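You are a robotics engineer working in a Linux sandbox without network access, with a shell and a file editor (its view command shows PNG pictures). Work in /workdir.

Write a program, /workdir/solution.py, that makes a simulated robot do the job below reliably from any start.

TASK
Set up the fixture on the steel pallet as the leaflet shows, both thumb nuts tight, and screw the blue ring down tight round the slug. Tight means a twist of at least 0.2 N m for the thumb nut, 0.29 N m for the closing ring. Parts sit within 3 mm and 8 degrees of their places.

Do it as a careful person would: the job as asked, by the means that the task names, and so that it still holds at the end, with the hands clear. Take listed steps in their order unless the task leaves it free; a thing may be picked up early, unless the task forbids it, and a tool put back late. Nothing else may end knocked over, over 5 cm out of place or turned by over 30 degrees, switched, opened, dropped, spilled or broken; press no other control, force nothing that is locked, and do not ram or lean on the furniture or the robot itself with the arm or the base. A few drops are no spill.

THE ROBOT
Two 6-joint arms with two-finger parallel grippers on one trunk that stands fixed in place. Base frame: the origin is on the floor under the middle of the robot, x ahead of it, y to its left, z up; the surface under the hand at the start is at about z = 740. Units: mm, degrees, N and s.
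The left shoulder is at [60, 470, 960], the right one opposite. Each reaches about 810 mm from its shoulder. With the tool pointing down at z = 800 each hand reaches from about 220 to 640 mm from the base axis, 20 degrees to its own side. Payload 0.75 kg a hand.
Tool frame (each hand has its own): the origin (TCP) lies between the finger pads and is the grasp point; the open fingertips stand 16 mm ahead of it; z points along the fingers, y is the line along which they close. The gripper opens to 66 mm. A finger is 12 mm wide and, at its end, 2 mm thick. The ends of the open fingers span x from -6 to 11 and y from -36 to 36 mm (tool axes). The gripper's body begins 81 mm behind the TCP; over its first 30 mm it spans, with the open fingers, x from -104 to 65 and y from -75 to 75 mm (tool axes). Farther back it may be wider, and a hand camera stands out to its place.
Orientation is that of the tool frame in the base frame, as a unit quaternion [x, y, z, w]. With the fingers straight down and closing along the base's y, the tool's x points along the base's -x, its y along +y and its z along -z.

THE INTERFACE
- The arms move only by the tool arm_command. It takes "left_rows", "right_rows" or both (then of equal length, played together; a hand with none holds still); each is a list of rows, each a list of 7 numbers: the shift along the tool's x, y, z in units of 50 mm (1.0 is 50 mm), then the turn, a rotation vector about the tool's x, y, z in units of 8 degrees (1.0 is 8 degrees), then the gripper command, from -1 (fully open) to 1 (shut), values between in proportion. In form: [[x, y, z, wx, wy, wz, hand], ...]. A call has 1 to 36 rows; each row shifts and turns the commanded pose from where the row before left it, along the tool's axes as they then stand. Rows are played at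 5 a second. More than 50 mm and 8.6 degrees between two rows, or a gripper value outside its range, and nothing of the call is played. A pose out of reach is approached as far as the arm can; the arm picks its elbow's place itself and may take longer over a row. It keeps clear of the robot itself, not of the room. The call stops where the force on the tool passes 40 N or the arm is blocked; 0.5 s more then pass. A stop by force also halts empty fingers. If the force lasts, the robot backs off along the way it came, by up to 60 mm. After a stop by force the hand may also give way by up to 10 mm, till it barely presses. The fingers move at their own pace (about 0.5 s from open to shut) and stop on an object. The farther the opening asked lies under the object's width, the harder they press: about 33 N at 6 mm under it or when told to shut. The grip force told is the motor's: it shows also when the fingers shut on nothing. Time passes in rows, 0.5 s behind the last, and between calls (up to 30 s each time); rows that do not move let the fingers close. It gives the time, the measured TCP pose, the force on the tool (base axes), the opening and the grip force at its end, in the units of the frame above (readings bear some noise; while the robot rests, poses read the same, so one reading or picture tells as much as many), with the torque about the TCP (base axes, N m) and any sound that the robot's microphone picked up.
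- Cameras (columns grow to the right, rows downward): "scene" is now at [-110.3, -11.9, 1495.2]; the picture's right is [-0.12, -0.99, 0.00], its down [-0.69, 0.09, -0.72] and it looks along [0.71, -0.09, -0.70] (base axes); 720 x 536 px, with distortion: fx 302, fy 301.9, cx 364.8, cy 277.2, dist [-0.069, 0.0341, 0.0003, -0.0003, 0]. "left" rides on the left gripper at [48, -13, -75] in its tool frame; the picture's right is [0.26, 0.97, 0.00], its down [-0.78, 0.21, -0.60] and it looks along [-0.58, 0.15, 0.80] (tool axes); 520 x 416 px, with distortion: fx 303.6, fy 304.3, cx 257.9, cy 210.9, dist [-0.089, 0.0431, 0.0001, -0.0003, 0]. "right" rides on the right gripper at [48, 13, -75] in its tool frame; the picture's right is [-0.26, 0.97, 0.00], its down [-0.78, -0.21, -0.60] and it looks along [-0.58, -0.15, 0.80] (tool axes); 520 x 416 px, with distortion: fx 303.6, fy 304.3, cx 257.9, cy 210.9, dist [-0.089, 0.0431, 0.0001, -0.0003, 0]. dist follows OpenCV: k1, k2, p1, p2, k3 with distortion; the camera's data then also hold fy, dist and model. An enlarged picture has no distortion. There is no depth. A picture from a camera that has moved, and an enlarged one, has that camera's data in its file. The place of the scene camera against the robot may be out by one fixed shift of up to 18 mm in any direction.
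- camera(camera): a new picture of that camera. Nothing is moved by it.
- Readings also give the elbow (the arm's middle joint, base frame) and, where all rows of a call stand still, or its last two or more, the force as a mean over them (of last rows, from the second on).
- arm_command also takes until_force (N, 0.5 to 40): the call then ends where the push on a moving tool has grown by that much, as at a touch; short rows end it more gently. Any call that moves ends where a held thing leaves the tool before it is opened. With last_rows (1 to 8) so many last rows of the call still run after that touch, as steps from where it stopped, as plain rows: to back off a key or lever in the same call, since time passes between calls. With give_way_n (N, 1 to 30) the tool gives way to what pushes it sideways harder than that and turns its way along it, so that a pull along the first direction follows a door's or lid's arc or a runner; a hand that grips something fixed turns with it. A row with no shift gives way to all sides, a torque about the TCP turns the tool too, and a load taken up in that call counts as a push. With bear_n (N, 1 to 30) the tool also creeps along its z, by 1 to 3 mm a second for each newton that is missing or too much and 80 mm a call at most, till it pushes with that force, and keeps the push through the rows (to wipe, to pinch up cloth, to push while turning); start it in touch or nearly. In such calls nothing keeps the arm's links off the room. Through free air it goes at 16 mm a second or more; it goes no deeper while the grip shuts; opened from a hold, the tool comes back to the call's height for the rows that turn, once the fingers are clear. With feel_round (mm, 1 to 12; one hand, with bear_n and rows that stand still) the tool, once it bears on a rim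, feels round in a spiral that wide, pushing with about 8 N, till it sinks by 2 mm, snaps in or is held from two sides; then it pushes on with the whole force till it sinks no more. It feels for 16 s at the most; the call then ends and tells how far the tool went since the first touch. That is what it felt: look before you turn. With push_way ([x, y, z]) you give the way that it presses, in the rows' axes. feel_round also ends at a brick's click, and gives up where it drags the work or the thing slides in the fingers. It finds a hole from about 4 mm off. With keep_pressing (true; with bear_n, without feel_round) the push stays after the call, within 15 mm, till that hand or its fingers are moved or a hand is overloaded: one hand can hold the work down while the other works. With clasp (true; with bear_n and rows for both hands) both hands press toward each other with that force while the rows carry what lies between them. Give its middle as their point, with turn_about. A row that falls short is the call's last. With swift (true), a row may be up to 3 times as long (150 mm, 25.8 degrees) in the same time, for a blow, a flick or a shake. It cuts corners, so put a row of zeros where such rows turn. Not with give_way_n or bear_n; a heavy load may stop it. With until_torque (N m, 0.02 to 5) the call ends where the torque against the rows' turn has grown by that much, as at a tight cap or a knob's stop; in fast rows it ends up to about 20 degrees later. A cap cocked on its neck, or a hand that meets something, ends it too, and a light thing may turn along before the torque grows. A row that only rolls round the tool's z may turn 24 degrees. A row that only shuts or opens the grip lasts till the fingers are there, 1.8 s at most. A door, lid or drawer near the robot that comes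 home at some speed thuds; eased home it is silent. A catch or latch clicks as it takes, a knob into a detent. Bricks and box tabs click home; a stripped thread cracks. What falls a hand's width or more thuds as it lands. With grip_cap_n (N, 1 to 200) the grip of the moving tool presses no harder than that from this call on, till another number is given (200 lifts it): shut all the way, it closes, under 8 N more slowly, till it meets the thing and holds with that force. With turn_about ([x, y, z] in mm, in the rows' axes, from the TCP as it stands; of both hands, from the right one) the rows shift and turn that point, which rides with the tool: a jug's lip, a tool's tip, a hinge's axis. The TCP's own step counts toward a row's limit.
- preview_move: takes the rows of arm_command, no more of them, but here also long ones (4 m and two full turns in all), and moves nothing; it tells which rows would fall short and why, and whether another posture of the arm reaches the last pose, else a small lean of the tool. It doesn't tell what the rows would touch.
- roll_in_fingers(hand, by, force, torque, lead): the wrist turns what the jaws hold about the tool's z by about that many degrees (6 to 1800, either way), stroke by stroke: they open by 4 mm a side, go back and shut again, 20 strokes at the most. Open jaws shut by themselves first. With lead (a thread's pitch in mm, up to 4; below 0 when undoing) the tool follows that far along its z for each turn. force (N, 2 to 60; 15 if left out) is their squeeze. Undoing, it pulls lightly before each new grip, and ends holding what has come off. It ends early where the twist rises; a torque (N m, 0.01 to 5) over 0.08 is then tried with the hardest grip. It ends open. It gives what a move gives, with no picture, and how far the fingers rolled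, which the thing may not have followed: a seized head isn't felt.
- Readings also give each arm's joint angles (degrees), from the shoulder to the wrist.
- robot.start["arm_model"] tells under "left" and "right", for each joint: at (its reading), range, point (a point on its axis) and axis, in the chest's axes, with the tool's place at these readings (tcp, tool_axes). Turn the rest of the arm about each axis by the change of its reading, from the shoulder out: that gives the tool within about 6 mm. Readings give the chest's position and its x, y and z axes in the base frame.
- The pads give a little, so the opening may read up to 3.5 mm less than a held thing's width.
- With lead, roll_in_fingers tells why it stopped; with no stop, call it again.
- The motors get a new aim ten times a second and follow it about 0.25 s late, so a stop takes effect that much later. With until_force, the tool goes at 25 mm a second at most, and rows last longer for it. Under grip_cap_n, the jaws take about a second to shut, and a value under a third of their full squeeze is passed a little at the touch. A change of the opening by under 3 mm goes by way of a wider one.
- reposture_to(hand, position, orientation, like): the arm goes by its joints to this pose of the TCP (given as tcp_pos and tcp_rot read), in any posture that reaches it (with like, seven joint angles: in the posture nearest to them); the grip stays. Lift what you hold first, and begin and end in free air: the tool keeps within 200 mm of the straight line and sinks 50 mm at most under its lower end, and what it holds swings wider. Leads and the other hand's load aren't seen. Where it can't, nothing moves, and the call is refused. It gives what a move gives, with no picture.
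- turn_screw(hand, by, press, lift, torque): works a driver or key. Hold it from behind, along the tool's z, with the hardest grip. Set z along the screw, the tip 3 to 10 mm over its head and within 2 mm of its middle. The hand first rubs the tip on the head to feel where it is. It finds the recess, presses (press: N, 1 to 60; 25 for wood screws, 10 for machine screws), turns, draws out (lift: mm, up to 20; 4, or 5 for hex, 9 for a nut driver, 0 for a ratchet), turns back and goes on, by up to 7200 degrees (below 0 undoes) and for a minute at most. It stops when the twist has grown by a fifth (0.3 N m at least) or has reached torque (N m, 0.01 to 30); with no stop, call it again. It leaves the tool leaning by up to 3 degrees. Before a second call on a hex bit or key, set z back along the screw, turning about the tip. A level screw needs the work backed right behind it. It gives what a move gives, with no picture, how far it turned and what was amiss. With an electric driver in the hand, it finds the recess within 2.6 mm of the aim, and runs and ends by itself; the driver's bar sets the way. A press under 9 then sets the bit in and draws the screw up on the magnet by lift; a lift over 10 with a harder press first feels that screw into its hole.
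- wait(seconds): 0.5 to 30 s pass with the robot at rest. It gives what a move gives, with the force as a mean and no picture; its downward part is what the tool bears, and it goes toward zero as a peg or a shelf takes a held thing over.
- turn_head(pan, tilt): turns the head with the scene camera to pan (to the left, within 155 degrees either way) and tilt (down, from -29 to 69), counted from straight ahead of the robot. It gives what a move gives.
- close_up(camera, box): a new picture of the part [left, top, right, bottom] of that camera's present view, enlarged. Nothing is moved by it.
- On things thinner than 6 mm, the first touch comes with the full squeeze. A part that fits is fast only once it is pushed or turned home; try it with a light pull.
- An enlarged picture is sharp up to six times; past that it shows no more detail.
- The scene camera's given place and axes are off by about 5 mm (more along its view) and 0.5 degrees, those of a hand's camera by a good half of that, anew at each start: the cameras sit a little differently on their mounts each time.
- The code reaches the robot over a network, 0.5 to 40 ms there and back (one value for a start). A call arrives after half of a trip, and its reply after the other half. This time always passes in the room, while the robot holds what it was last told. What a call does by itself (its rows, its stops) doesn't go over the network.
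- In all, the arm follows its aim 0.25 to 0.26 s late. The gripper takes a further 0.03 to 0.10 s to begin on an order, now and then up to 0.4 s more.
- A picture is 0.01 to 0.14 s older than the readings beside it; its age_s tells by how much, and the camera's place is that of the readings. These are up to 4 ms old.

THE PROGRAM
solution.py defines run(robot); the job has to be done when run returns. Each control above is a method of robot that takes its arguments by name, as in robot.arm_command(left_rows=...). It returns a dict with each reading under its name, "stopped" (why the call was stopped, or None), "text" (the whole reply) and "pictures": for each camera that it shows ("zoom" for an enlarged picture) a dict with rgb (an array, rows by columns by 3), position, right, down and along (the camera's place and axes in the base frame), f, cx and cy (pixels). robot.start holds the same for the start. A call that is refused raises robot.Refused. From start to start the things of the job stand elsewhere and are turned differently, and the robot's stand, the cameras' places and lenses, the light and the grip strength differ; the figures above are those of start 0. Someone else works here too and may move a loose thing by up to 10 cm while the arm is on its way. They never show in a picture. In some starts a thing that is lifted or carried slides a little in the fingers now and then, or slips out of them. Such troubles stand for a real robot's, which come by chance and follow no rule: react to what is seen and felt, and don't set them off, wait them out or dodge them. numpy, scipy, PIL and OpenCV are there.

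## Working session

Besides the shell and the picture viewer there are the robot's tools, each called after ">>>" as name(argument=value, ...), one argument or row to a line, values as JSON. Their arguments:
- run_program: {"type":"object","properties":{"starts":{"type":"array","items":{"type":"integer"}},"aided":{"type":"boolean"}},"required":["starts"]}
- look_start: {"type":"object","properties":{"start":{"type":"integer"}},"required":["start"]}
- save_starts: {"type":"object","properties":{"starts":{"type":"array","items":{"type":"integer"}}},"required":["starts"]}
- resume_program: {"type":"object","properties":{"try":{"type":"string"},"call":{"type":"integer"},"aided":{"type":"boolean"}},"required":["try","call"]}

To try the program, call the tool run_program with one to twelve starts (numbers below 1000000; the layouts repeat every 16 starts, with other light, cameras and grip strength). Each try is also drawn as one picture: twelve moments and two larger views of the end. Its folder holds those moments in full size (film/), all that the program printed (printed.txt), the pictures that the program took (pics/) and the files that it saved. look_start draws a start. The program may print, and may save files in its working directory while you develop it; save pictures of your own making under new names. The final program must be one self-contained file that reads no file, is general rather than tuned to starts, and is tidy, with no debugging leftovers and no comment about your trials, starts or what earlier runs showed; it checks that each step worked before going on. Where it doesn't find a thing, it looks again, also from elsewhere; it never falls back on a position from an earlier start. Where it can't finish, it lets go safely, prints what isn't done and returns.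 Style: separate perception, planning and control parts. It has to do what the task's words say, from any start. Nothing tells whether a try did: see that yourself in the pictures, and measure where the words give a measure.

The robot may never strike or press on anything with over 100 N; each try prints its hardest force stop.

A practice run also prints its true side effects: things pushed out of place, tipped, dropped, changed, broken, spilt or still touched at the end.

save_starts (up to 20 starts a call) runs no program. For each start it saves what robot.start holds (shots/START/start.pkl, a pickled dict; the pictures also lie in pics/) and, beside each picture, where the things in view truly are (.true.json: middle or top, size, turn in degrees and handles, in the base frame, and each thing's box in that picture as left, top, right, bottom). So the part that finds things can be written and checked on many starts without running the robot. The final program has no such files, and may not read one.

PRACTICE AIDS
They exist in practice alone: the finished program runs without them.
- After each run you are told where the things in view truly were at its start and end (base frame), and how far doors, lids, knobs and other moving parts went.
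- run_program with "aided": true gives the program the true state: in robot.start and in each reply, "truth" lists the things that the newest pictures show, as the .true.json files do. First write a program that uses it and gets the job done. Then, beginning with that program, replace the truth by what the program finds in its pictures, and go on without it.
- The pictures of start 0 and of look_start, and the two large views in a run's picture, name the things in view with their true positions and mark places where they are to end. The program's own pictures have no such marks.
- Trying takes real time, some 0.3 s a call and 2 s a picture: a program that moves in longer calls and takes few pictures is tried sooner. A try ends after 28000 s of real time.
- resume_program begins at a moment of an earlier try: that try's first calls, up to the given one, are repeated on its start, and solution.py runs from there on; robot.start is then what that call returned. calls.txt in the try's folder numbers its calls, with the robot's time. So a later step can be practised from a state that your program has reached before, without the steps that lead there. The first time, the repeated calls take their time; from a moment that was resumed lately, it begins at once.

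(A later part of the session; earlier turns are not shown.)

```bash
cd /workdir; cat src/a_geometry.py src/b_models.py
```

```text
"""Builds the slug fixture on the steel pallet with two soft arms.

The file has five parts: geometry (poses and part models), perception (fitting the
models to pictures), control (driving the arms), planning (grasps and paths) and the
job itself. Lengths are in mm, angles in degrees unless a name says otherwise.
"""
import itertools

import cv2
import numpy as np
from scipy.spatial import ConvexHull
from scipy.spatial.transform import Rotation

# =====================================================================================
# GEOMETRY
# =====================================================================================

X, Y, Z = np.eye(3)


def unit(v):
    v = np.asarray(v, float)
    return v / np.maximum(np.linalg.norm(v, axis=-1, keepdims=True), 1e-12)


def norm(v):
    return float(np.linalg.norm(v))


def frame(rotation=None, origin=(0, 0, 0)):
    pose = np.eye(4)
    if rotation is not None:
        pose[:3, :3] = rotation
    pose[:3, 3] = origin
    return pose


def shift(x, y=None, z=None):
    return frame(origin=x if y is None else (x, y, z))


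def turn(axis, angle, about=(0, 0, 0)):
    rotation = cv2.Rodrigues(unit(axis) * np.radians(angle))[0]
    return frame(rotation, np.asarray(about) - rotation @ about)


def inverse(pose):
    return frame(pose[:3, :3].T, -pose[:3, :3].T @ pose[:3, 3])


def carry(pose, points):
    return np.asarray(points) @ pose[:3, :3].T + pose[:3, 3]


def screw(twist, about):
    """The motion of a twist (shift, rotation vector in radians) about a point."""
    rotation = cv2.Rodrigues(np.asarray(twist[3:], float))[0]
    return frame(rotation, about + twist[:3] - rotation @ about)


def twist_to(start, end):
    """The twist about the origin of start that takes start to end."""
    rotation = Rotation.from_matrix(end[:3, :3] @ start[:3, :3].T)
    return np.concatenate([end[:3, 3] - start[:3, 3], rotation.as_rotvec()])


def between(start, end, share):
    return screw(share * twist_to(start, end), start[:3, 3]) @ start


def gap(start, end):
    """Distance and angle between two poses."""
    twist = twist_to(start, end)
    return norm(twist[:3]), np.degrees(norm(twist[3:]))


def angle_between(a, b):
    return float(np.degrees(np.arccos(np.clip(unit(a) @ unit(b), -1, 1))))


def swing(a, b, about=(0, 0, 0)):
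    """The smallest turn that takes direction a to direction b."""
    axis = np.cross(a, b)
    if norm(axis) < 1e-9:
        axis = np.cross(a, X if abs(unit(a)[0]) < 0.9 else Y)
    return turn(axis, angle_between(a, b), about)


def bearing(v):
    return float(np.degrees(np.arctan2(v[1], v[0])))


def heading(angle):
    return np.array([np.cos(np.radians(angle)), np.sin(np.radians(angle)), 0.0])


def wrapped(angle, period=360.0):
    return (angle + period / 2) % period - period / 2


def spread(shift_mm, turn_deg):
    """Standard deviations of a twist, from one or three numbers for each half."""
    return np.concatenate([np.broadcast_to(shift_mm, 3), np.radians(np.broadcast_to(turn_deg, 3))])


class Solid:
    """A convex piece, bounded by planes and perhaps by an upright cylinder, perhaps bored."""

    def __init__(self, normals, offsets, bevel=0.4, centre=(0, 0), outer=None, inner=None):
        self.normals, self.offsets = np.array(normals, float), np.array(offsets, float)
        self.bevel, self.centre, self.outer, self.inner = bevel, np.array(centre, float), outer, inner

    def distance(self, points):
        """A lower bound of the distance from the piece, below zero inside."""
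        result = (points @ self.normals.T - self.offsets).max(-1)
        if self.outer:
            radius = np.linalg.norm(points[..., :2] - self.centre, axis=-1)
            result = np.maximum(result, radius - self.outer)
            if self.inner:
                result = np.maximum(result, self.inner - radius)
        return result

    def _within(self, starts, ways, radius):
        rel = starts[:, :2] - self.centre
        a = np.maximum((ways[:, :2] ** 2).sum(1), 1e-9)
        b = (rel * ways[:, :2]).sum(1)
        root = np.sqrt(np.maximum(b * b - a * ((rel ** 2).sum(1) - radius ** 2), 0))
        return (-b - root) / a, (-b + root) / a

    def blocks(self, starts, eye, grow):
        """Which of the points the piece, grown by so much, hides from the eye."""
        ways = eye - starts
        slope = ways @ self.normals.T
        slope[np.abs(slope) < 1e-9] = 1e-9
        hit = (self.offsets + grow - starts @ self.normals.T) / slope
        enter = np.where(slope < 0, hit, 0).max(1).clip(0)
        leave = np.where(slope > 0, hit, 1).min(1).clip(None, 1)
        if self.outer:
            first, last = self._within(starts, ways, self.outer + grow)
            enter, leave = np.maximum(enter, first), np.minimum(leave, last)
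        length = leave - enter
        if self.inner:
            first, last = self._within(starts, ways, self.inner - grow)
            length = length - (np.minimum(leave, last) - np.maximum(enter, first)).clip(0)
        return length > 1e-6


class Shape:
    """A rigid thing: solids that fill it, points on its skin and edges that cameras see.

    An edge point is a row of place, tangent, the normals of its two faces, a weight and a
    flag for hollow edges, which show only where both faces do.
    """

    def __init__(self):
        self.solids, self.barrels, self.deck = [], [], None
        self.edges = np.zeros((0, 14))
        self.skin = np.zeros((0, 3))

    @property
    def middle(self):
        return (self.skin.min(0) + self.skin.max(0)) / 2

    @property
    def radius(self):
        return norm(self.skin.max(0) - self.skin.min(0)) / 2

    def _add_edges(self, points, tangents, face_a, face_b, weight, hollow):
        columns = [np.broadcast_to(c, points.shape) for c in (points, tangents, face_a, face_b)]
        extra = np.tile([weight, hollow], (len(points), 1))
        self.edges = np.vstack([self.edges, np.hstack(columns + [extra])])

    def line(self, start, end, face_a, face_b, weight=1.0, step=2.5):
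        start, end = np.array(start, float), np.array(end, float)
        count = int(np.clip(round(norm(end - start) / step), 2, 45))
        shares = (np.arange(count)[:, None] + 0.5) / count
        self._add_edges(start + shares * (end - start), unit(end - start), face_a, face_b, weight, 0)

    def circle(self, radius, z, face_a, face_b, centre=(0, 0), weight=1.0, hollow=0, half_angle=180):
        """A level circle or arc; faces are given by their (outward, upward) normals."""
        count = int(np.clip(round(radius * 1.6), 24, 48) * half_angle / 180)
        angles = np.radians(((np.arange(count) + 0.5) / count * 2 - 1) * half_angle + 90)
        out = np.stack([np.cos(angles), np.sin(angles), np.zeros(count)], 1)
        faces = [unit(out * face[0] + Z * face[1]) for face in (face_a, face_b)]
        self._add_edges(out * radius + (*centre, z), np.cross(Z, out), *faces, weight, hollow)

    def barrel(self, radius, low, high, centre=(0, 0), weight=1.0, half_angle=180):
        """A round wall, whose outline depends on where it is seen from."""
        self.barrels.append((radius, low, high, np.array(centre, float), weight, half_angle))

    def tube(self, outer, low, high, inner=None, centre=(0, 0), bevel=0.4, cut=None):
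        """A round solid; with cut, only its part beyond that y."""
        normals, offsets = [Z, -Z], [high, -low]
        if cut is not None:
            normals, offsets = normals + [-Y], offsets + [-cut]
        self.solids.append(Solid(normals, offsets, bevel, centre, outer, inner))
        levels = np.linspace(low, high, int((high - low) / 5) + 2)
        rings = [(outer, z) for z in levels]
        rings += [(r, z) for r in np.arange(inner or 0.1, outer - 2, 5) for z in (low, high)]
        for radius, z in rings:
            angles = np.linspace(0, 2 * np.pi, max(int(radius * 0.4 + 1) * 4, 8), endpoint=False)
            points = np.stack([np.cos(angles), np.sin(angles), 0 * angles], 1) * radius + (*centre, z)
            if cut is not None:
                points[:, 1] = np.maximum(points[:, 1], cut)
            self.skin = np.vstack([self.skin, points])

    def hull(self, corners, bevel=0.4, step=5.0):
        """A convex solid round the given corners."""
        corners = np.array(corners, float)
        hull = ConvexHull(corners)
        planes = np.unique(hull.equations.round(6), axis=0)
        self.solids.append(Solid(planes[:, :3], -planes[:, 3], bevel))
        skin = [corners]
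        for a, b, c in corners[hull.simplices]:
            count = int(max(norm(b - a), norm(c - a), norm(c - b)) / step) + 1
            i, j = np.triu_indices(count + 1)
            skin.append(a + np.outer(i / count, b - a) + np.outer((count - j) / count, c - a))
        skin = np.vstack(skin)
        keep = np.unique(np.round(skin / step), axis=0, return_index=True)[1]
        self.skin = np.vstack([self.skin, corners, skin[keep]])

    def box(self, low, high, step=5.0):
        self.hull(list(itertools.product(*zip(low, high))), step=step)

    def slab(self, length, width, low, high, foot_weight=0.4, step=5.0):
        """A box on the origin with its edges."""
        half = np.array([length / 2, width / 2, 0])
        self.box(-half + Z * low, half + Z * high, step)
        self.deck = high
        for side, along in ((X, Y), (Y, -X), (-X, -Y), (-Y, X)):
            start, end = (side - along) * half, (side + along) * half
            self.line(start + Z * high, end + Z * high, Z, side, step=step * 0.8)
            self.line(start + Z * low, end + Z * low, -Z, side, foot_weight, step * 0.8)
            self.line(end + Z * low, end + Z * high, side, along, foot_weight, step * 0.8)

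    def outline(self, eye):
        """Points, tangents and weights of the edges that face an eye given in the shape's frame."""
        to_eye = unit(eye - self.edges[:, :3])
        sees_a = (to_eye * self.edges[:, 6:9]).sum(1) > 0.05
        sees_b = (to_eye * self.edges[:, 9:12]).sum(1) > 0.05
        shown = self.edges[np.where(self.edges[:, 13] > 0, sees_a & sees_b, sees_a | sees_b)]
        rows = [shown[:, [0, 1, 2, 3, 4, 5, 12]]]
        for radius, low, high, centre, weight, half_angle in self.barrels:
            away = eye[:2] - centre
            if norm(away) < radius * 1.05:
                continue
            count = max(int((high - low) / 2), 3)
            levels = low + (np.arange(count) + 0.5) / count * (high - low)
            for sign in (-1, 1):
                angle = bearing(away) + sign * np.degrees(np.arccos(radius / norm(away)))
                if abs(wrapped(angle - 90)) <= half_angle:
                    x, y = centre + radius * heading(angle)[:2]
                    rows.append([[x, y, z, 0, 0, 1, weight] for z in levels])
        rows = np.vstack(rows)
        for solid in self.solids:
            rows = rows[~solid.blocks(rows[:, :3], eye, -solid.bevel)]
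        return rows[:, :3], rows[:, 3:6], rows[:, 6]

    def distance(self, points):
        return np.min([solid.distance(points) for solid in self.solids], axis=0)


# The kit. A part's origin is the middle of its foot and its z points up; a jaw's origin lies
# on the axis of its bore, with its back toward y.
BENCH_Z, BOARD_THICKNESS = 740.0, 18.0
BOARD_Z = BENCH_Z + BOARD_THICKNESS
BOARD_SIZE = np.array([539.0, 299.0])
PALLET_TOP, STUD_TOP, STUD_X, PIN_X = 22.0, 69.2, 62.0, 38.0
RISER_TOP, FLANGE_TOP, BOSS_TOP = 14.0, 12.0, 36.0
HEIGHT = dict(pin=40.0, slug=58.0, nut=17.0, ring=30.0, jaw=38.0, riser=RISER_TOP, chuck=BOSS_TOP)
ROUND_KINDS = ('pin', 'slug', 'nut', 'ring')
UP, DOWN, OUT, IN = (0, 1), (0, -1), (1, 0), (-1, 0)


def drill(shape, z, holes, face=UP):
    for (x, radius), sign in itertools.product(holes, (-1, 1)):
        shape.circle(radius, z, face, face, centre=(sign * x, 0), weight=1.5)


def make_pallet():
    shape = Shape()
    shape.slab(169.8, 99.8, 0, PALLET_TOP - 0.3)
    drill(shape, PALLET_TOP, [(PIN_X, 5.25)])
    for x in (-STUD_X, STUD_X):
        shape.tube(4.0, PALLET_TOP, STUD_TOP, centre=(x, 0), bevel=1.0)
        shape.barrel(3.85, PALLET_TOP + 1, STUD_TOP - 2, (x, 0), 0.6)
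        shape.circle(3.0, STUD_TOP, UP, (1, 1), (x, 0), 0.6)
    return shape


def make_plate(thickness):
    shape = Shape()
    shape.slab(149.7, 55.8, 0.2, thickness - 0.1)
    for z, face in ((thickness - 0.1, UP), (0.2, DOWN)):
        drill(shape, z, [(PIN_X, 5.43), (STUD_X, 4.78)], face)
    return shape


def make_chuck():
    shape = make_plate(FLANGE_TOP)
    shape.tube(23.0, FLANGE_TOP, BOSS_TOP, 18.5, bevel=1.3)
    shape.barrel(23.0, FLANGE_TOP + 8, BOSS_TOP - 2, weight=0.5)
    shape.circle(21.85, BOSS_TOP, UP, (1, 1), weight=0.8)
    shape.circle(19.65, BOSS_TOP, UP, (-1, 1), weight=0.6)
    shape.circle(18.45, BOSS_TOP - 1.2, IN, (-1, 1), weight=0.8)
    shape.circle(22.7, FLANGE_TOP, UP, OUT, weight=0.5, hollow=1)
    return shape


def make_rod(radius, length, chamfer, depth):
    shape = Shape()
    shape.tube(radius, 0, length, bevel=chamfer + 0.2)
    shape.skin = np.vstack([shape.skin, np.outer(np.arange(6, length - 4, 7), Z)])
    shape.barrel(radius, depth, length - depth, weight=0.7)
    for end, face, sign in ((length, UP, 1), (0, DOWN, -1)):
        shape.circle(radius - chamfer, end, face, (1, sign))
        shape.circle(radius, end - sign * depth, OUT, (1, sign), weight=0.7)
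    return shape


def make_nut():
    shape = Shape()
    shape.tube(13.0, 5.0, 17.0, 4.3, bevel=1.0)
    shape.tube(8.0, 0.0, 7.0, 4.3, bevel=1.0)
    shape.barrel(12.9, 6.0, 15.5)
    shape.barrel(8.0, 0.5, 4.5, weight=0.5)
    shape.circle(12.25, 17.0, UP, (1, 1))
    shape.circle(12.9, 5.7, DOWN, OUT)
    shape.circle(7.95, 0.4, DOWN, OUT, weight=0.7)
    for end, face, sign in ((17.0, UP, 1), (0.0, DOWN, -1)):
        shape.circle(5.04, end, face, (-1, sign))
        shape.circle(4.3, end - sign * 0.9, (-1, sign), (-1, sign), weight=0.7)
    return shape


def make_ring():
    shape = Shape()
    shape.tube(29.0, 0.0, 26.0, 23.3, bevel=1.3)
    shape.tube(27.0, 24.0, 30.0, 14.1, bevel=1.3)
    shape.barrel(29.0, 2.0, 24.0)
    shape.circle(25.85, 30.0, UP, (1, 1))
    shape.circle(14.8, 30.0, UP, (-1, 1))
    shape.circle(14.1, 29.0, IN, (-1, 1), weight=0.6)
    shape.circle(28.5, 0.5, OUT, DOWN)
    shape.circle(24.0, 0.0, DOWN, DOWN)
    return shape


def make_jaw():
    outer, inner, cut, top = 18.1, 12.95, 2.0, 37.7
    shape = Shape()
    shape.tube(outer, 0, 38.0, inner, bevel=0.8, cut=cut)
    shape.barrel(outer, 1, top - 1, half_angle=83)
    shape.circle(outer, top - 0.2, UP, OUT, half_angle=83)
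    shape.circle(14.8, top, UP, (-1, 1), half_angle=82, weight=0.5)
    shape.circle(outer, 0.3, DOWN, OUT, half_angle=83)
    shape.circle(inner, 0.1, DOWN, IN, half_angle=81)
    for sign in (-1, 1):
        far, near = (sign * np.sqrt(radius ** 2 - cut ** 2) for radius in (outer, inner))
        shape.line((far, cut, 1), (far, cut, top - 1), -Y, sign * X, step=2)
        shape.line((near, cut, 1), (near, cut, top - 3), -Y, -sign * X, 0.4, step=2)
        shape.line((near, cut, 0.1), (far, cut, 0.1), -Y, -Z, step=1.5)
    return shape


def make_board():
    shape = Shape()
    shape.slab(*BOARD_SIZE, -BOARD_THICKNESS, -0.5, 0.3, step=10)
    shape.deck = 0.0
    return shape


def make_holder():
    shape = Shape()
    shape.slab(79.8, 27.8, 0, 19.8)
    drill(shape, 19.8, [(23.0, 5.5)])
    return shape


def make_finger(side):
    """One finger in the tool's frame when the gripper is shut."""
    def section(z):
        back = 16.0 - z
        wide, inner, outer = 5.05 + 0.308 * back, 0.065 * back, 0.3 + 0.262 * back
        return [np.array([2.55 + a * (wide - c), side * b, z])
                for a in (1, -1) for b, c in ((inner, 0), (outer, 0.06 * back))]

    shape, tip, waist = Shape(), section(16.0), section(-24.0)
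    shape.hull(tip + section(-40.0), bevel=1.0, step=3)
    shape.hull(section(-36.0) + [(x, side * y, z) for x in (-27, 32) for y in (4, 25) for z in (-48, -81)], step=8)
    shape.line(tip[0], waist[0], -side * Y, unit((1, 0, 0.3)), step=1.5)
    shape.line(tip[2], waist[2], -side * Y, unit((-1, 0, 0.3)), step=1.5)
    shape.line(tip[1], waist[1], unit((0, side, 0.3)), unit((1, 0, 0.3)), step=1.5)
    shape.line(tip[0], tip[2], -side * Y, Z, 2.0, step=1.0)
    return shape


def make_palm():
    """The gripper's body with its cameras."""
    shape = Shape()
    shape.box((-28, -92, -125), (40, 92, -81), 12)
    shape.box((-110, -30, -175), (30, 30, -102), 12)
    shape.box((46, -30, -105), (70, 30, -68), 8)
    return shape


SHAPES = dict(pallet=make_pallet(), riser=make_plate(RISER_TOP), chuck=make_chuck(), nut=make_nut(),
              pin=make_rod(5.0, 40.0, 1.25, 1.4), slug=make_rod(12.5, 58.0, 1.4, 1.7), ring=make_ring(),
              jaw=make_jaw(), board=make_board(), holder=make_holder(), palm=make_palm())
FINGERS = {side: make_finger(side) for side in (-1, 1)}
```

```bash
cd /workdir; cat src/c_vision.py src/e_world.py
```

```text
# =====================================================================================
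# PERCEPTION
# =====================================================================================

class Body:
    """A shape at a pose in the world; sigma tells how uncertain the pose of a loose one is."""

    def __init__(self, kind, pose, shape=None):
        self.kind, self.pose, self.shape = kind, pose, shape or SHAPES[kind]
        self.sigma, self.loose, self.seen = None, False, 0.7

    @property
    def middle(self):
        return carry(self.pose, self.shape.middle)

    @property
    def axis(self):
        return self.pose[:3, 2]

    @property
    def skin(self):
        return carry(self.pose, self.shape.skin)

    def distance(self, points):
        return self.shape.distance(carry(inverse(self.pose), points))

    def at(self, pose):
        return Body(self.kind, pose, self.shape)


class View:
    """An undistorted picture and the pose of its camera."""

    BINS = 12

    def __init__(self, picture):
        self.rgb = np.ascontiguousarray(picture['rgb'])
        self.f, self.centre = picture['f'], np.array([picture['cx'], picture['cy']])
        axes = np.array([picture['right'], picture['down'], picture['along']], float).T
        u, _, vt = np.linalg.svd(axes)
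        self.pose = frame(u @ vt, picture['position'])
        self.size = np.array(self.rgb.shape[1::-1])
        self.tone = cv2.GaussianBlur(np.log(self.rgb.astype(np.float32) + 30), (0, 0), 0.8)
        self._maps = {}

    @property
    def eye(self):
        return self.pose[:3, 3]

    def project(self, points):
        local = (points - self.eye) @ self.pose[:3, :3]
        depth = np.maximum(local[..., 2], 1e-3)
        return local[..., :2] / depth[..., None] * self.f + self.centre, depth

    def rays(self, pixels):
        flat = (np.asarray(pixels, float) - self.centre) / self.f
        return np.concatenate([flat, np.ones(flat.shape[:-1] + (1,))], -1) @ self.pose[:3, :3].T

    def on_level(self, pixels, z):
        rays = self.rays(pixels)
        return self.eye + rays * ((z - self.eye[2]) / rays[..., 2:])

    def contains(self, pixels, margin=3):
        return ((pixels > margin) & (pixels < self.size - 1 - margin)).all(-1)

    def sample(self, image, pixels):
        pixels = np.asarray(pixels, np.float32)
        return cv2.remap(image, pixels, None, cv2.INTER_LINEAR, borderMode=cv2.BORDER_REPLICATE)

    def edge_maps(self, cell):
        """How much like an edge each cell of so many pixels looks, for each direction."""
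        if 1 not in self._maps:
            gx, gy = (cv2.Scharr(self.tone, cv2.CV_32F, 1 - k, k, scale=1 / 32) for k in (0, 1))
            xx, xy, yy = (cv2.GaussianBlur((a * b).mean(2), (0, 0), 0.8) for a, b in ((gx, gx), (gx, gy), (gy, gy)))
            sharp = np.sqrt(np.hypot(xx - yy, 2 * xy))
            sharp = (sharp - 0.6 * cv2.GaussianBlur(sharp, (0, 0), 3)).clip(0)
            strength = sharp / (sharp + 0.008)
            way = np.arctan2(2 * xy, xx - yy)
            self._maps[1] = np.stack([strength * np.cos(way - np.float32(2 * np.pi * k / self.BINS)).clip(0) ** 4
                                      for k in range(self.BINS)])
        if cell not in self._maps:
            kernel = cv2.getStructuringElement(cv2.MORPH_ELLIPSE, (cell // 2 * 2 + 1,) * 2)
            self._maps[cell] = np.stack([cv2.GaussianBlur(cv2.dilate(m, kernel), (0, 0), cell / 3)[::cell, ::cell]
                                         for m in self._maps[1]])
        return self._maps[cell]


class Trace:
    """The edge points of a body that a view should show, with other bodies in the way."""

    def __init__(self, view, body, others=(), margin=3):
        points, tangents, weights = body.shape.outline(carry(inverse(body.pose), view.eye))
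        self.view, self.body, self.total = view, body, weights.sum()
        world = carry(body.pose, points)
        pixels, depth = view.project(world)
        keep = np.flatnonzero(view.contains(pixels, margin) & (depth > 15))
        for other in others:
            if other is not body and len(keep):
                keep = keep[~hidden(world[keep], view.eye, other)]
        self.local, self.weights, self.pixels = points[keep], weights[keep], pixels[keep]
        self.scale = view.f / depth[keep]
        along = view.project(world[keep] + 0.1 * tangents[keep] @ body.pose[:3, :3].T)[0] - self.pixels
        self.normals = unit(along)[:, ::-1] * (1, -1)

    def __len__(self):
        return len(self.weights)

    @property
    def bins(self):
        angles = np.arctan2(self.normals[:, 1], self.normals[:, 0])
        return np.round(angles / np.pi * View.BINS).astype(int) % View.BINS

    def slide(self, reach, cell):
        """Sums of edge likeness for all shifts of up to reach cells across the picture."""
        maps = self.view.edge_maps(cell)
        maps = np.pad(maps, ((0, 0), (reach, reach), (reach, reach)), constant_values=0.15)
        sums = np.zeros((2 * reach + 1,) * 2, np.float32)
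        cells = np.round(self.pixels / cell).astype(int).clip(0, np.array(maps.shape[:0:-1]) - 2 * reach - 1)
        for (u, v), k, weight in zip(cells, self.bins, self.weights):
            sums += weight * maps[k, v:v + 2 * reach + 1, u:u + 2 * reach + 1]
        return sums

    def match(self, reach_mm, reach_px):
        """Finds for each point the likeliest sharp edge across it."""
        reach = np.minimum(reach_px + reach_mm * self.scale, 40)
        steps = np.arange(-int(reach.max()) - 4, int(reach.max()) + 5)
        across = self.pixels[:, None] + steps[:, None] * self.normals[:, None]
        along = self.normals[:, None, ::-1] * (1.2, -1.2)
        tone = sum(self.view.sample(self.view.tone, across + k * along) for k in (-1, 0, 1)) / 3
        slope = np.sqrt(((tone[:, 2:] - tone[:, :-2]) ** 2).mean(2)) / 2
        before, here, after = slope[:, 2:-4], slope[:, 3:-3], slope[:, 4:-2]
        sharp = here - 0.7 * np.minimum(slope[:, :-6], slope[:, 6:])
        strength = (sharp / (sharp.clip(0) + 0.012)).clip(0) * ((here >= before) & (here > after))
        steps = steps[4:-4]
        merit = strength * np.exp(-(steps / reach[:, None]) ** 2) * (np.abs(steps) <= reach[:, None])
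        rows, best = np.arange(len(self)), merit.argmax(1)
        a, b, c = before[rows, best], here[rows, best], after[rows, best]
        self.offsets = steps[best] + (0.5 * (c - a) / np.maximum(2 * b - a - c, 1e-9)).clip(-0.5, 0.5)
        self.strength = np.where(merit[rows, best] > 0, strength[rows, best], 0)
        self.found = self.pixels + self.offsets[:, None] * self.normals
        return self

    def support(self):
        """The weight of the points that lie on an edge of the picture."""
        if not len(self):
            return 0.0
        self.match(0.25, 1.2)
        close = np.exp(-(self.offsets / (0.9 + 0.22 * self.scale)) ** 2)
        return float((self.weights * close * ((self.strength - 0.12) / 0.3).clip(0, 1)).sum())


def hidden(points, eye, body):
    ways = unit(eye - points)
    rel = body.middle - points
    beside = np.linalg.norm(rel - ways * (rel * ways).sum(1, keepdims=True).clip(0), axis=1)
    result = np.zeros(len(points), bool)
    near = np.flatnonzero(beside < body.shape.radius)
    if len(near):
        back = inverse(body.pose)
        starts, eye = carry(back, points[near] + 2.5 * ways[near]), carry(back, eye)
        result[near] = np.any([solid.blocks(starts, eye, 0.3) for solid in body.shape.solids], axis=0)
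    return result


class Freedom:
    """Bodies and views that may move together in a fit, and how far that is expected."""

    def __init__(self, members, about, sigma, axes=None):
        self.members, self.about = list(members), np.array(about, float)
        self.twist = np.zeros(6)
        basis = np.kron(np.eye(2), np.eye(3) if axes is None else axes)
        self.covariance = basis @ (np.diag(sigma ** 2) if sigma.ndim == 1 else sigma) @ basis.T
        self.information = np.linalg.inv(self.covariance)

    def holds(self, member):
        return any(member is m for m in self.members)

    def move(self, twist):
        motion = screw(twist, self.about)
        for member in self.members:
            member.pose = motion @ member.pose
        self.about = self.about + twist[:3]
        self.twist = self.twist + twist

    def state(self):
        return [member.pose for member in self.members], self.twist, self.about, self.covariance

    def restore(self, state):
        poses, self.twist, self.about, self.covariance = state
        for member, pose in zip(self.members, poses):
            member.pose = pose

    def surprise(self):
        return float(self.twist @ self.information @ self.twist)


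FINE = ((0.7, 2.0), (0.4, 1.5), (0.3, 1.2))
WIDE = ((2.0, 4.0), (1.2, 3.0)) + FINE


def fit(views, bodies, freedoms, others=(), rounds=WIDE):
    """Moves the freedoms until the bodies' edges lie on those of the views."""
    fit_pairs([(view, body, others) for view in views for body in bodies], freedoms, rounds)


def fit_pairs(pairs, freedoms, rounds):
    prior = np.zeros((6 * len(freedoms),) * 2)
    for i, freedom in enumerate(freedoms):
        prior[6 * i:6 * i + 6, 6 * i:6 * i + 6] = freedom.information
    normal = prior
    for reach_mm, reach_px in rounds:
        traces = [Trace(view, body, others) for view, body, others in pairs
                  if any(f.holds(view) != f.holds(body) for f in freedoms)]
        traces = [trace.match(reach_mm, reach_px) for trace in traces if len(trace) > 3]
        for width in (0.8, 0.5, 0.35):
            normal, pull = prior.copy(), -prior @ np.concatenate([f.twist for f in freedoms])
            for trace in traces:
                view, points = trace.view, carry(trace.body.pose, trace.local)
                pixels, depth = view.project(points)
                misses = ((trace.found - pixels) * trace.normals).sum(1)
                slant = (trace.normals * (pixels - view.centre)).sum(1, keepdims=True)
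                push = np.hstack([trace.normals * view.f, -slant]) / depth[:, None] @ view.pose[:3, :3].T
                rows = np.hstack([(f.holds(trace.body) - f.holds(view))
                                  * np.hstack([push, np.cross(points - f.about, push)]) for f in freedoms])
                tolerance = width * (reach_px + reach_mm * trace.scale)
                weights = trace.weights * trace.strength / (1 + (misses / tolerance) ** 2) ** 2
                weights = weights / (0.8 + 0.3 * trace.scale) ** 2
                normal += rows.T @ (rows * weights[:, None])
                pull += rows.T @ (weights * misses)
            step = np.linalg.solve(normal, pull)
            for i, freedom in enumerate(freedoms):
                freedom.move(step[6 * i:6 * i + 6])
    covariance = np.linalg.inv(normal)
    for i, freedom in enumerate(freedoms):
        freedom.covariance = covariance[6 * i:6 * i + 6, 6 * i:6 * i + 6]


def agreement(views, body, others=()):
    """The share of a body's visible edges that the views confirm, and the share that is visible."""
    traces = [Trace(view, body, others) for view in views]
    shown = sum(trace.weights.sum() for trace in traces)
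    visible = max(trace.weights.sum() / max(trace.total, 1) for trace in traces)
    return sum(trace.support() for trace in traces) / max(shown, 8), visible


def best_shifts(view, bodies, others, reach_mm, count=1, cell_mm=1.0):
    """The shifts across the view that best lay the bodies' edges on the picture's."""
    traces = [t for t in (Trace(view, body, others) for body in bodies) if len(t)]
    if not traces:
        return []
    scale = np.median(np.concatenate([trace.scale for trace in traces]))
    cell = int(np.clip(round(scale * cell_mm), 2, 8))
    reach = int(reach_mm * scale / cell) + 1
    sums = sum(trace.slide(reach, cell) for trace in traces)
    sums = sums / max(sum(trace.weights.sum() for trace in traces), 20)
    rows, columns = np.nonzero(sums >= cv2.dilate(sums, np.ones((5, 5))))
    middle = np.mean(np.vstack([trace.pixels for trace in traces]), 0)
    result = []
    for i in np.argsort(-sums[rows, columns])[:count]:
        rays = view.rays([middle, middle + cell * np.array([columns[i] - reach, rows[i] - reach])])
        result.append((float(sums[rows[i], columns[i]]), (unit(rays[1]) * norm(rays[0]) - rays[0]) * view.f / scale))
    return result


class World:
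    """What the robot knows of the bench, and the looking that keeps it true.

    The pallet fixes the frame: the scene camera is set by it, and the arms learn where they
    are in it from what their cameras see.
    """

    WORK_AREA = np.array([(205, -430, 750), (205, 470, 750), (690, -430, 770), (690, 470, 770)], float)
    KIT = ('riser', 'chuck', 'ring', 'slug', 'jaw', 'jaw', 'nut', 'nut', 'pin', 'pin')

    def __init__(self, link):
        self.link = link
        self.pallet = self.board = self.terrain = self.scene_pose = None
        self.bodies = []
        self.random = np.random.default_rng(0)

    @property
    def grounds(self):
        return [body for body in self.bodies if body.kind in ('board', 'holder', 'pallet')]

    # ---- the scene camera

    def scene_view(self, point, zoom=6.0):
        view = self.link.close_up('scene', zoom, carry(inverse(self.scene_pose), point))
        view.pose = self.scene_pose
        return view

    def mosaic(self, columns=3, rows=2, widen=1.0):
        """A sharp picture of the whole work area."""
        ways = carry(inverse(self.scene_pose), self.WORK_AREA)
        ways = ways[:, :2] / ways[:, 2:]
        middle, span = (ways.max(0) + ways.min(0)) / 2, np.ptp(ways, axis=0) * widen
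        lens = self.link.robot.start['pictures']['scene']
        full = np.array(lens['rgb'].shape[1::-1]) / lens['f']
        zoom = min(6.0, *(0.95 * full * (columns, rows) / span))
        grid = itertools.product(np.arange(rows) - (rows - 1) / 2, np.arange(columns) - (columns - 1) / 2)
        tiles = [self.link.close_up('scene', zoom, np.r_[middle + 0.93 * full / zoom * (i, j), 1]) for j, i in grid]
        view = stitch(tiles, 1500)
        view.pose = self.scene_pose
        return view

    def find_kit(self, pan, tilt, widen):
        """Turns the head to the bench, and finds the pallet and the board; gives the picture."""
        self.link.call('turn_head', pan=pan, tilt=tilt)
        self.scene_pose = self.link.close_up('scene').pose
        view = self.mosaic(round(3 * widen), round(2 * widen), widen)
        found = locate_kit(view)
        if found:
            self.pallet, self.board = found
            self.scene_pose, self.bodies = view.pose, list(found)
            score, holder = Finder(view, self.board).find('holder', self.bodies)
            self.bodies += [holder] if score > 0.5 else []
            return view

    def survey(self, view):
        """Brings the loose parts up to date with a picture of the whole bench."""
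        finder = Finder(view, self.board)
        for body in [body for body in self.bodies if body.loose]:
            if agreement([view], body, self.bodies)[0] < 0.8 * body.seen:
                self.bodies.remove(body)
        for kind in self.missing():
            score, body = finder.find(kind, self.bodies)
            if score > 0.36:
                body.seen = agreement([view], body, self.bodies)[0]
                self.put(body, 1.5)
        self.terrain = Terrain(finder, self.bodies)
        self.overview = view

    def missing(self):
        kinds = list(self.KIT)
        for body in self.bodies:
            if body.kind in kinds:
                kinds.remove(body.kind)
        return kinds

    def put(self, body, sigma):
        """Notes a loose part, whose place is known to so many mm."""
        level = min(abs(body.axis[2] - 1), abs(body.axis[2] + 1)) < 1e-4
        body.sigma = spread((sigma, sigma, 0.3), (0.2, 0.2, 3)) if level else spread(sigma, 300 / body.shape.radius)
        body.loose = True
        if body not in self.bodies:
            self.bodies.append(body)

    # ---- the hand cameras

    def calibrate_camera(self, arm):
        """Finds how the hand's camera truly sits, by the edges of the fingers at two openings."""
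        shots = []
        for opening in (14.0, 46.0):
            arm.set_opening(opening)
            shots.append((self.link.close_up(arm.side), arm.bodies(np.eye(4))[:2]))
        best = (-1.0, arm.mount)
        for offset in [0 * Z] + [sign * 3.0 * axis for axis in (X, Y) for sign in (-1, 1)]:
            for view, _ in shots:
                view.pose = shift(offset) @ arm.mount
            freedom = Freedom([view for view, _ in shots], arm.mount[:3, 3] + offset, spread(2.5, 0.3))
            freedom.twist[:3] = offset
            pairs = [(view, finger, fingers) for view, fingers in shots for finger in fingers]
            fit_pairs(pairs, [freedom], ((3, 5),) + WIDE)
            best = max(best, (sum(Trace(*pair).support() for pair in pairs), shots[0][0].pose), key=lambda entry: entry[0])
        arm.mount = best[1]

    def look(self, arm, focus, zoom=2.2, overhead=False):
        """Corrects the arm, its load and the parts in view by new pictures round a point."""
        camera = arm.pose @ arm.mount
        views = [self.link.close_up(arm.side)]
        if zoom:
            views.append(self.link.close_up(arm.side, zoom, carry(inverse(camera), focus)))
        for view in views:
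            view.pose = camera
        return Sighting(self, arm, views, [self.scene_view(focus)] if overhead else [])

    # ---- room to move

    def clearance(self, points, margins, skip=()):
        """By how much the points keep their margins from everything; 25 mm is the most that is told."""
        gaps = self.terrain.clearance(points)
        low = points[:, 2] < BOARD_Z + 140
        for body in self.bodies:
            if body not in skip and low.any():
                near = low & (np.linalg.norm(points - body.middle, axis=1) < body.shape.radius + 35)
                if near.any():
                    gaps[near] = np.minimum(gaps[near], body.distance(points[near]))
        return min(25.0, float((gaps - margins).min()))


class Sighting:
    """Pictures from one pose of a hand, fitted together with all that they show."""

    def __init__(self, world, arm, views, overhead):
        self.world, self.arm, self.views, self.overhead = world, arm, views, overhead
        self.gripper = arm.bodies(arm.pose)
        self.others = world.bodies + self.gripper
        self.riders = views + self.gripper + [arm.load] * bool(arm.load)
        self.things = [body for body in world.bodies if body is not arm.load
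                       and any(len(Trace(view, body, self.others)) > 5 for view in views[:1] + overhead)]
        self.hand = Freedom(self.riders, arm.pose[:3, 3], arm.calibration.doubt(arm.q))
        self.align()
        self.refine()

    def align(self):
        """Moves the hand to where the wide picture best matches the known things."""
        hand, view = self.hand, self.views[0]
        sigma = np.sqrt(np.diag(hand.covariance))
        reach = 3 * norm(sigma[:2]) + 4 * np.degrees(norm(sigma[3:])) + 3
        count = int(np.clip(8 * np.degrees(norm(sigma[3:])) + 2 * sigma[2] - 3, 0, 40))
        trials = [np.zeros(6), *self.world.random.multivariate_normal(np.zeros(6), hand.covariance, count)]
        found, home = [], hand.state()
        for trial in trials:
            hand.move(trial)
            for score, move in best_shifts(view, self.things, self.others, reach, 2 + 2 * (not count), 1.5):
                found.append((score, trial - np.r_[move, 0, 0, 0]))
            hand.restore(home)
        best = (-np.inf, home)
        for twist in [np.zeros(6)] + [twist for _, twist in sorted(found, key=lambda entry: -entry[0])[:3]]:
            if best[0] == -np.inf or norm(twist[:3] - best[1][1][:3]) > 1.5:
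                hand.move(twist)
                fit([view], self.things, [hand], self.others, WIDE[:3])
                support = sum(Trace(view, body, self.others).support() for body in self.things)
                best = max(best, (support - 0.5 * hand.surprise(), hand.state()), key=lambda entry: entry[0])
                hand.restore(home)
        hand.restore(best[1])

    def refine(self):
        arm, load, tool = self.arm, self.arm.load, self.gripper[2]
        freedoms = [self.hand] + [Freedom([body], body.middle, body.sigma) for body in self.things if body.sigma is not None]
        freedoms += [Freedom([view], view.eye, spread(0.3, 0.001)) for view in self.overhead]
        if load:
            self.seek_load()
            freedoms.append(Freedom([load], carry(tool.pose, 9 * Z), load.sigma, tool.pose[:3, :3]))
        fit(self.views + self.overhead, self.things + [load] * bool(load), freedoms, self.others, WIDE[1:])
        arm.calibration.learn(arm.q, self.hand.twist, self.hand.covariance)
        if load:
            arm.hold = inverse(tool.pose) @ load.pose

    def seek_load(self):
        """Finds the held part in the fingers, where it may have slid or turned."""
        load, tool = self.arm.load, self.gripper[2].pose
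        start, best = load.pose, (-1.0, load.pose)
        for slide, angle in [(0 * Z, 0)] + [(way * k, 0) for way in (X, -X, Z, -Z) for k in (3.5,)] + [(0 * Z, -7), (0 * Z, 7)]:
            load.pose = tool @ shift(slide) @ turn(Y, angle, 9 * Z) @ inverse(tool) @ start
            freedom = Freedom([load], carry(tool, 9 * Z), load.sigma, tool[:3, :3])
            fit(self.views[-1:], [load], [freedom], self.others, WIDE[:4])
            share = agreement(self.views[-1:], load, self.others)[0]
            best = max(best, (share, load.pose), key=lambda entry: entry[0])
            if share > 0.72:
                break
        load.pose = best[1]

    def share(self, body):
        """The share of a body's edges in view that the hand's pictures confirm."""
        return agreement(self.views, body, self.others)[0]
```

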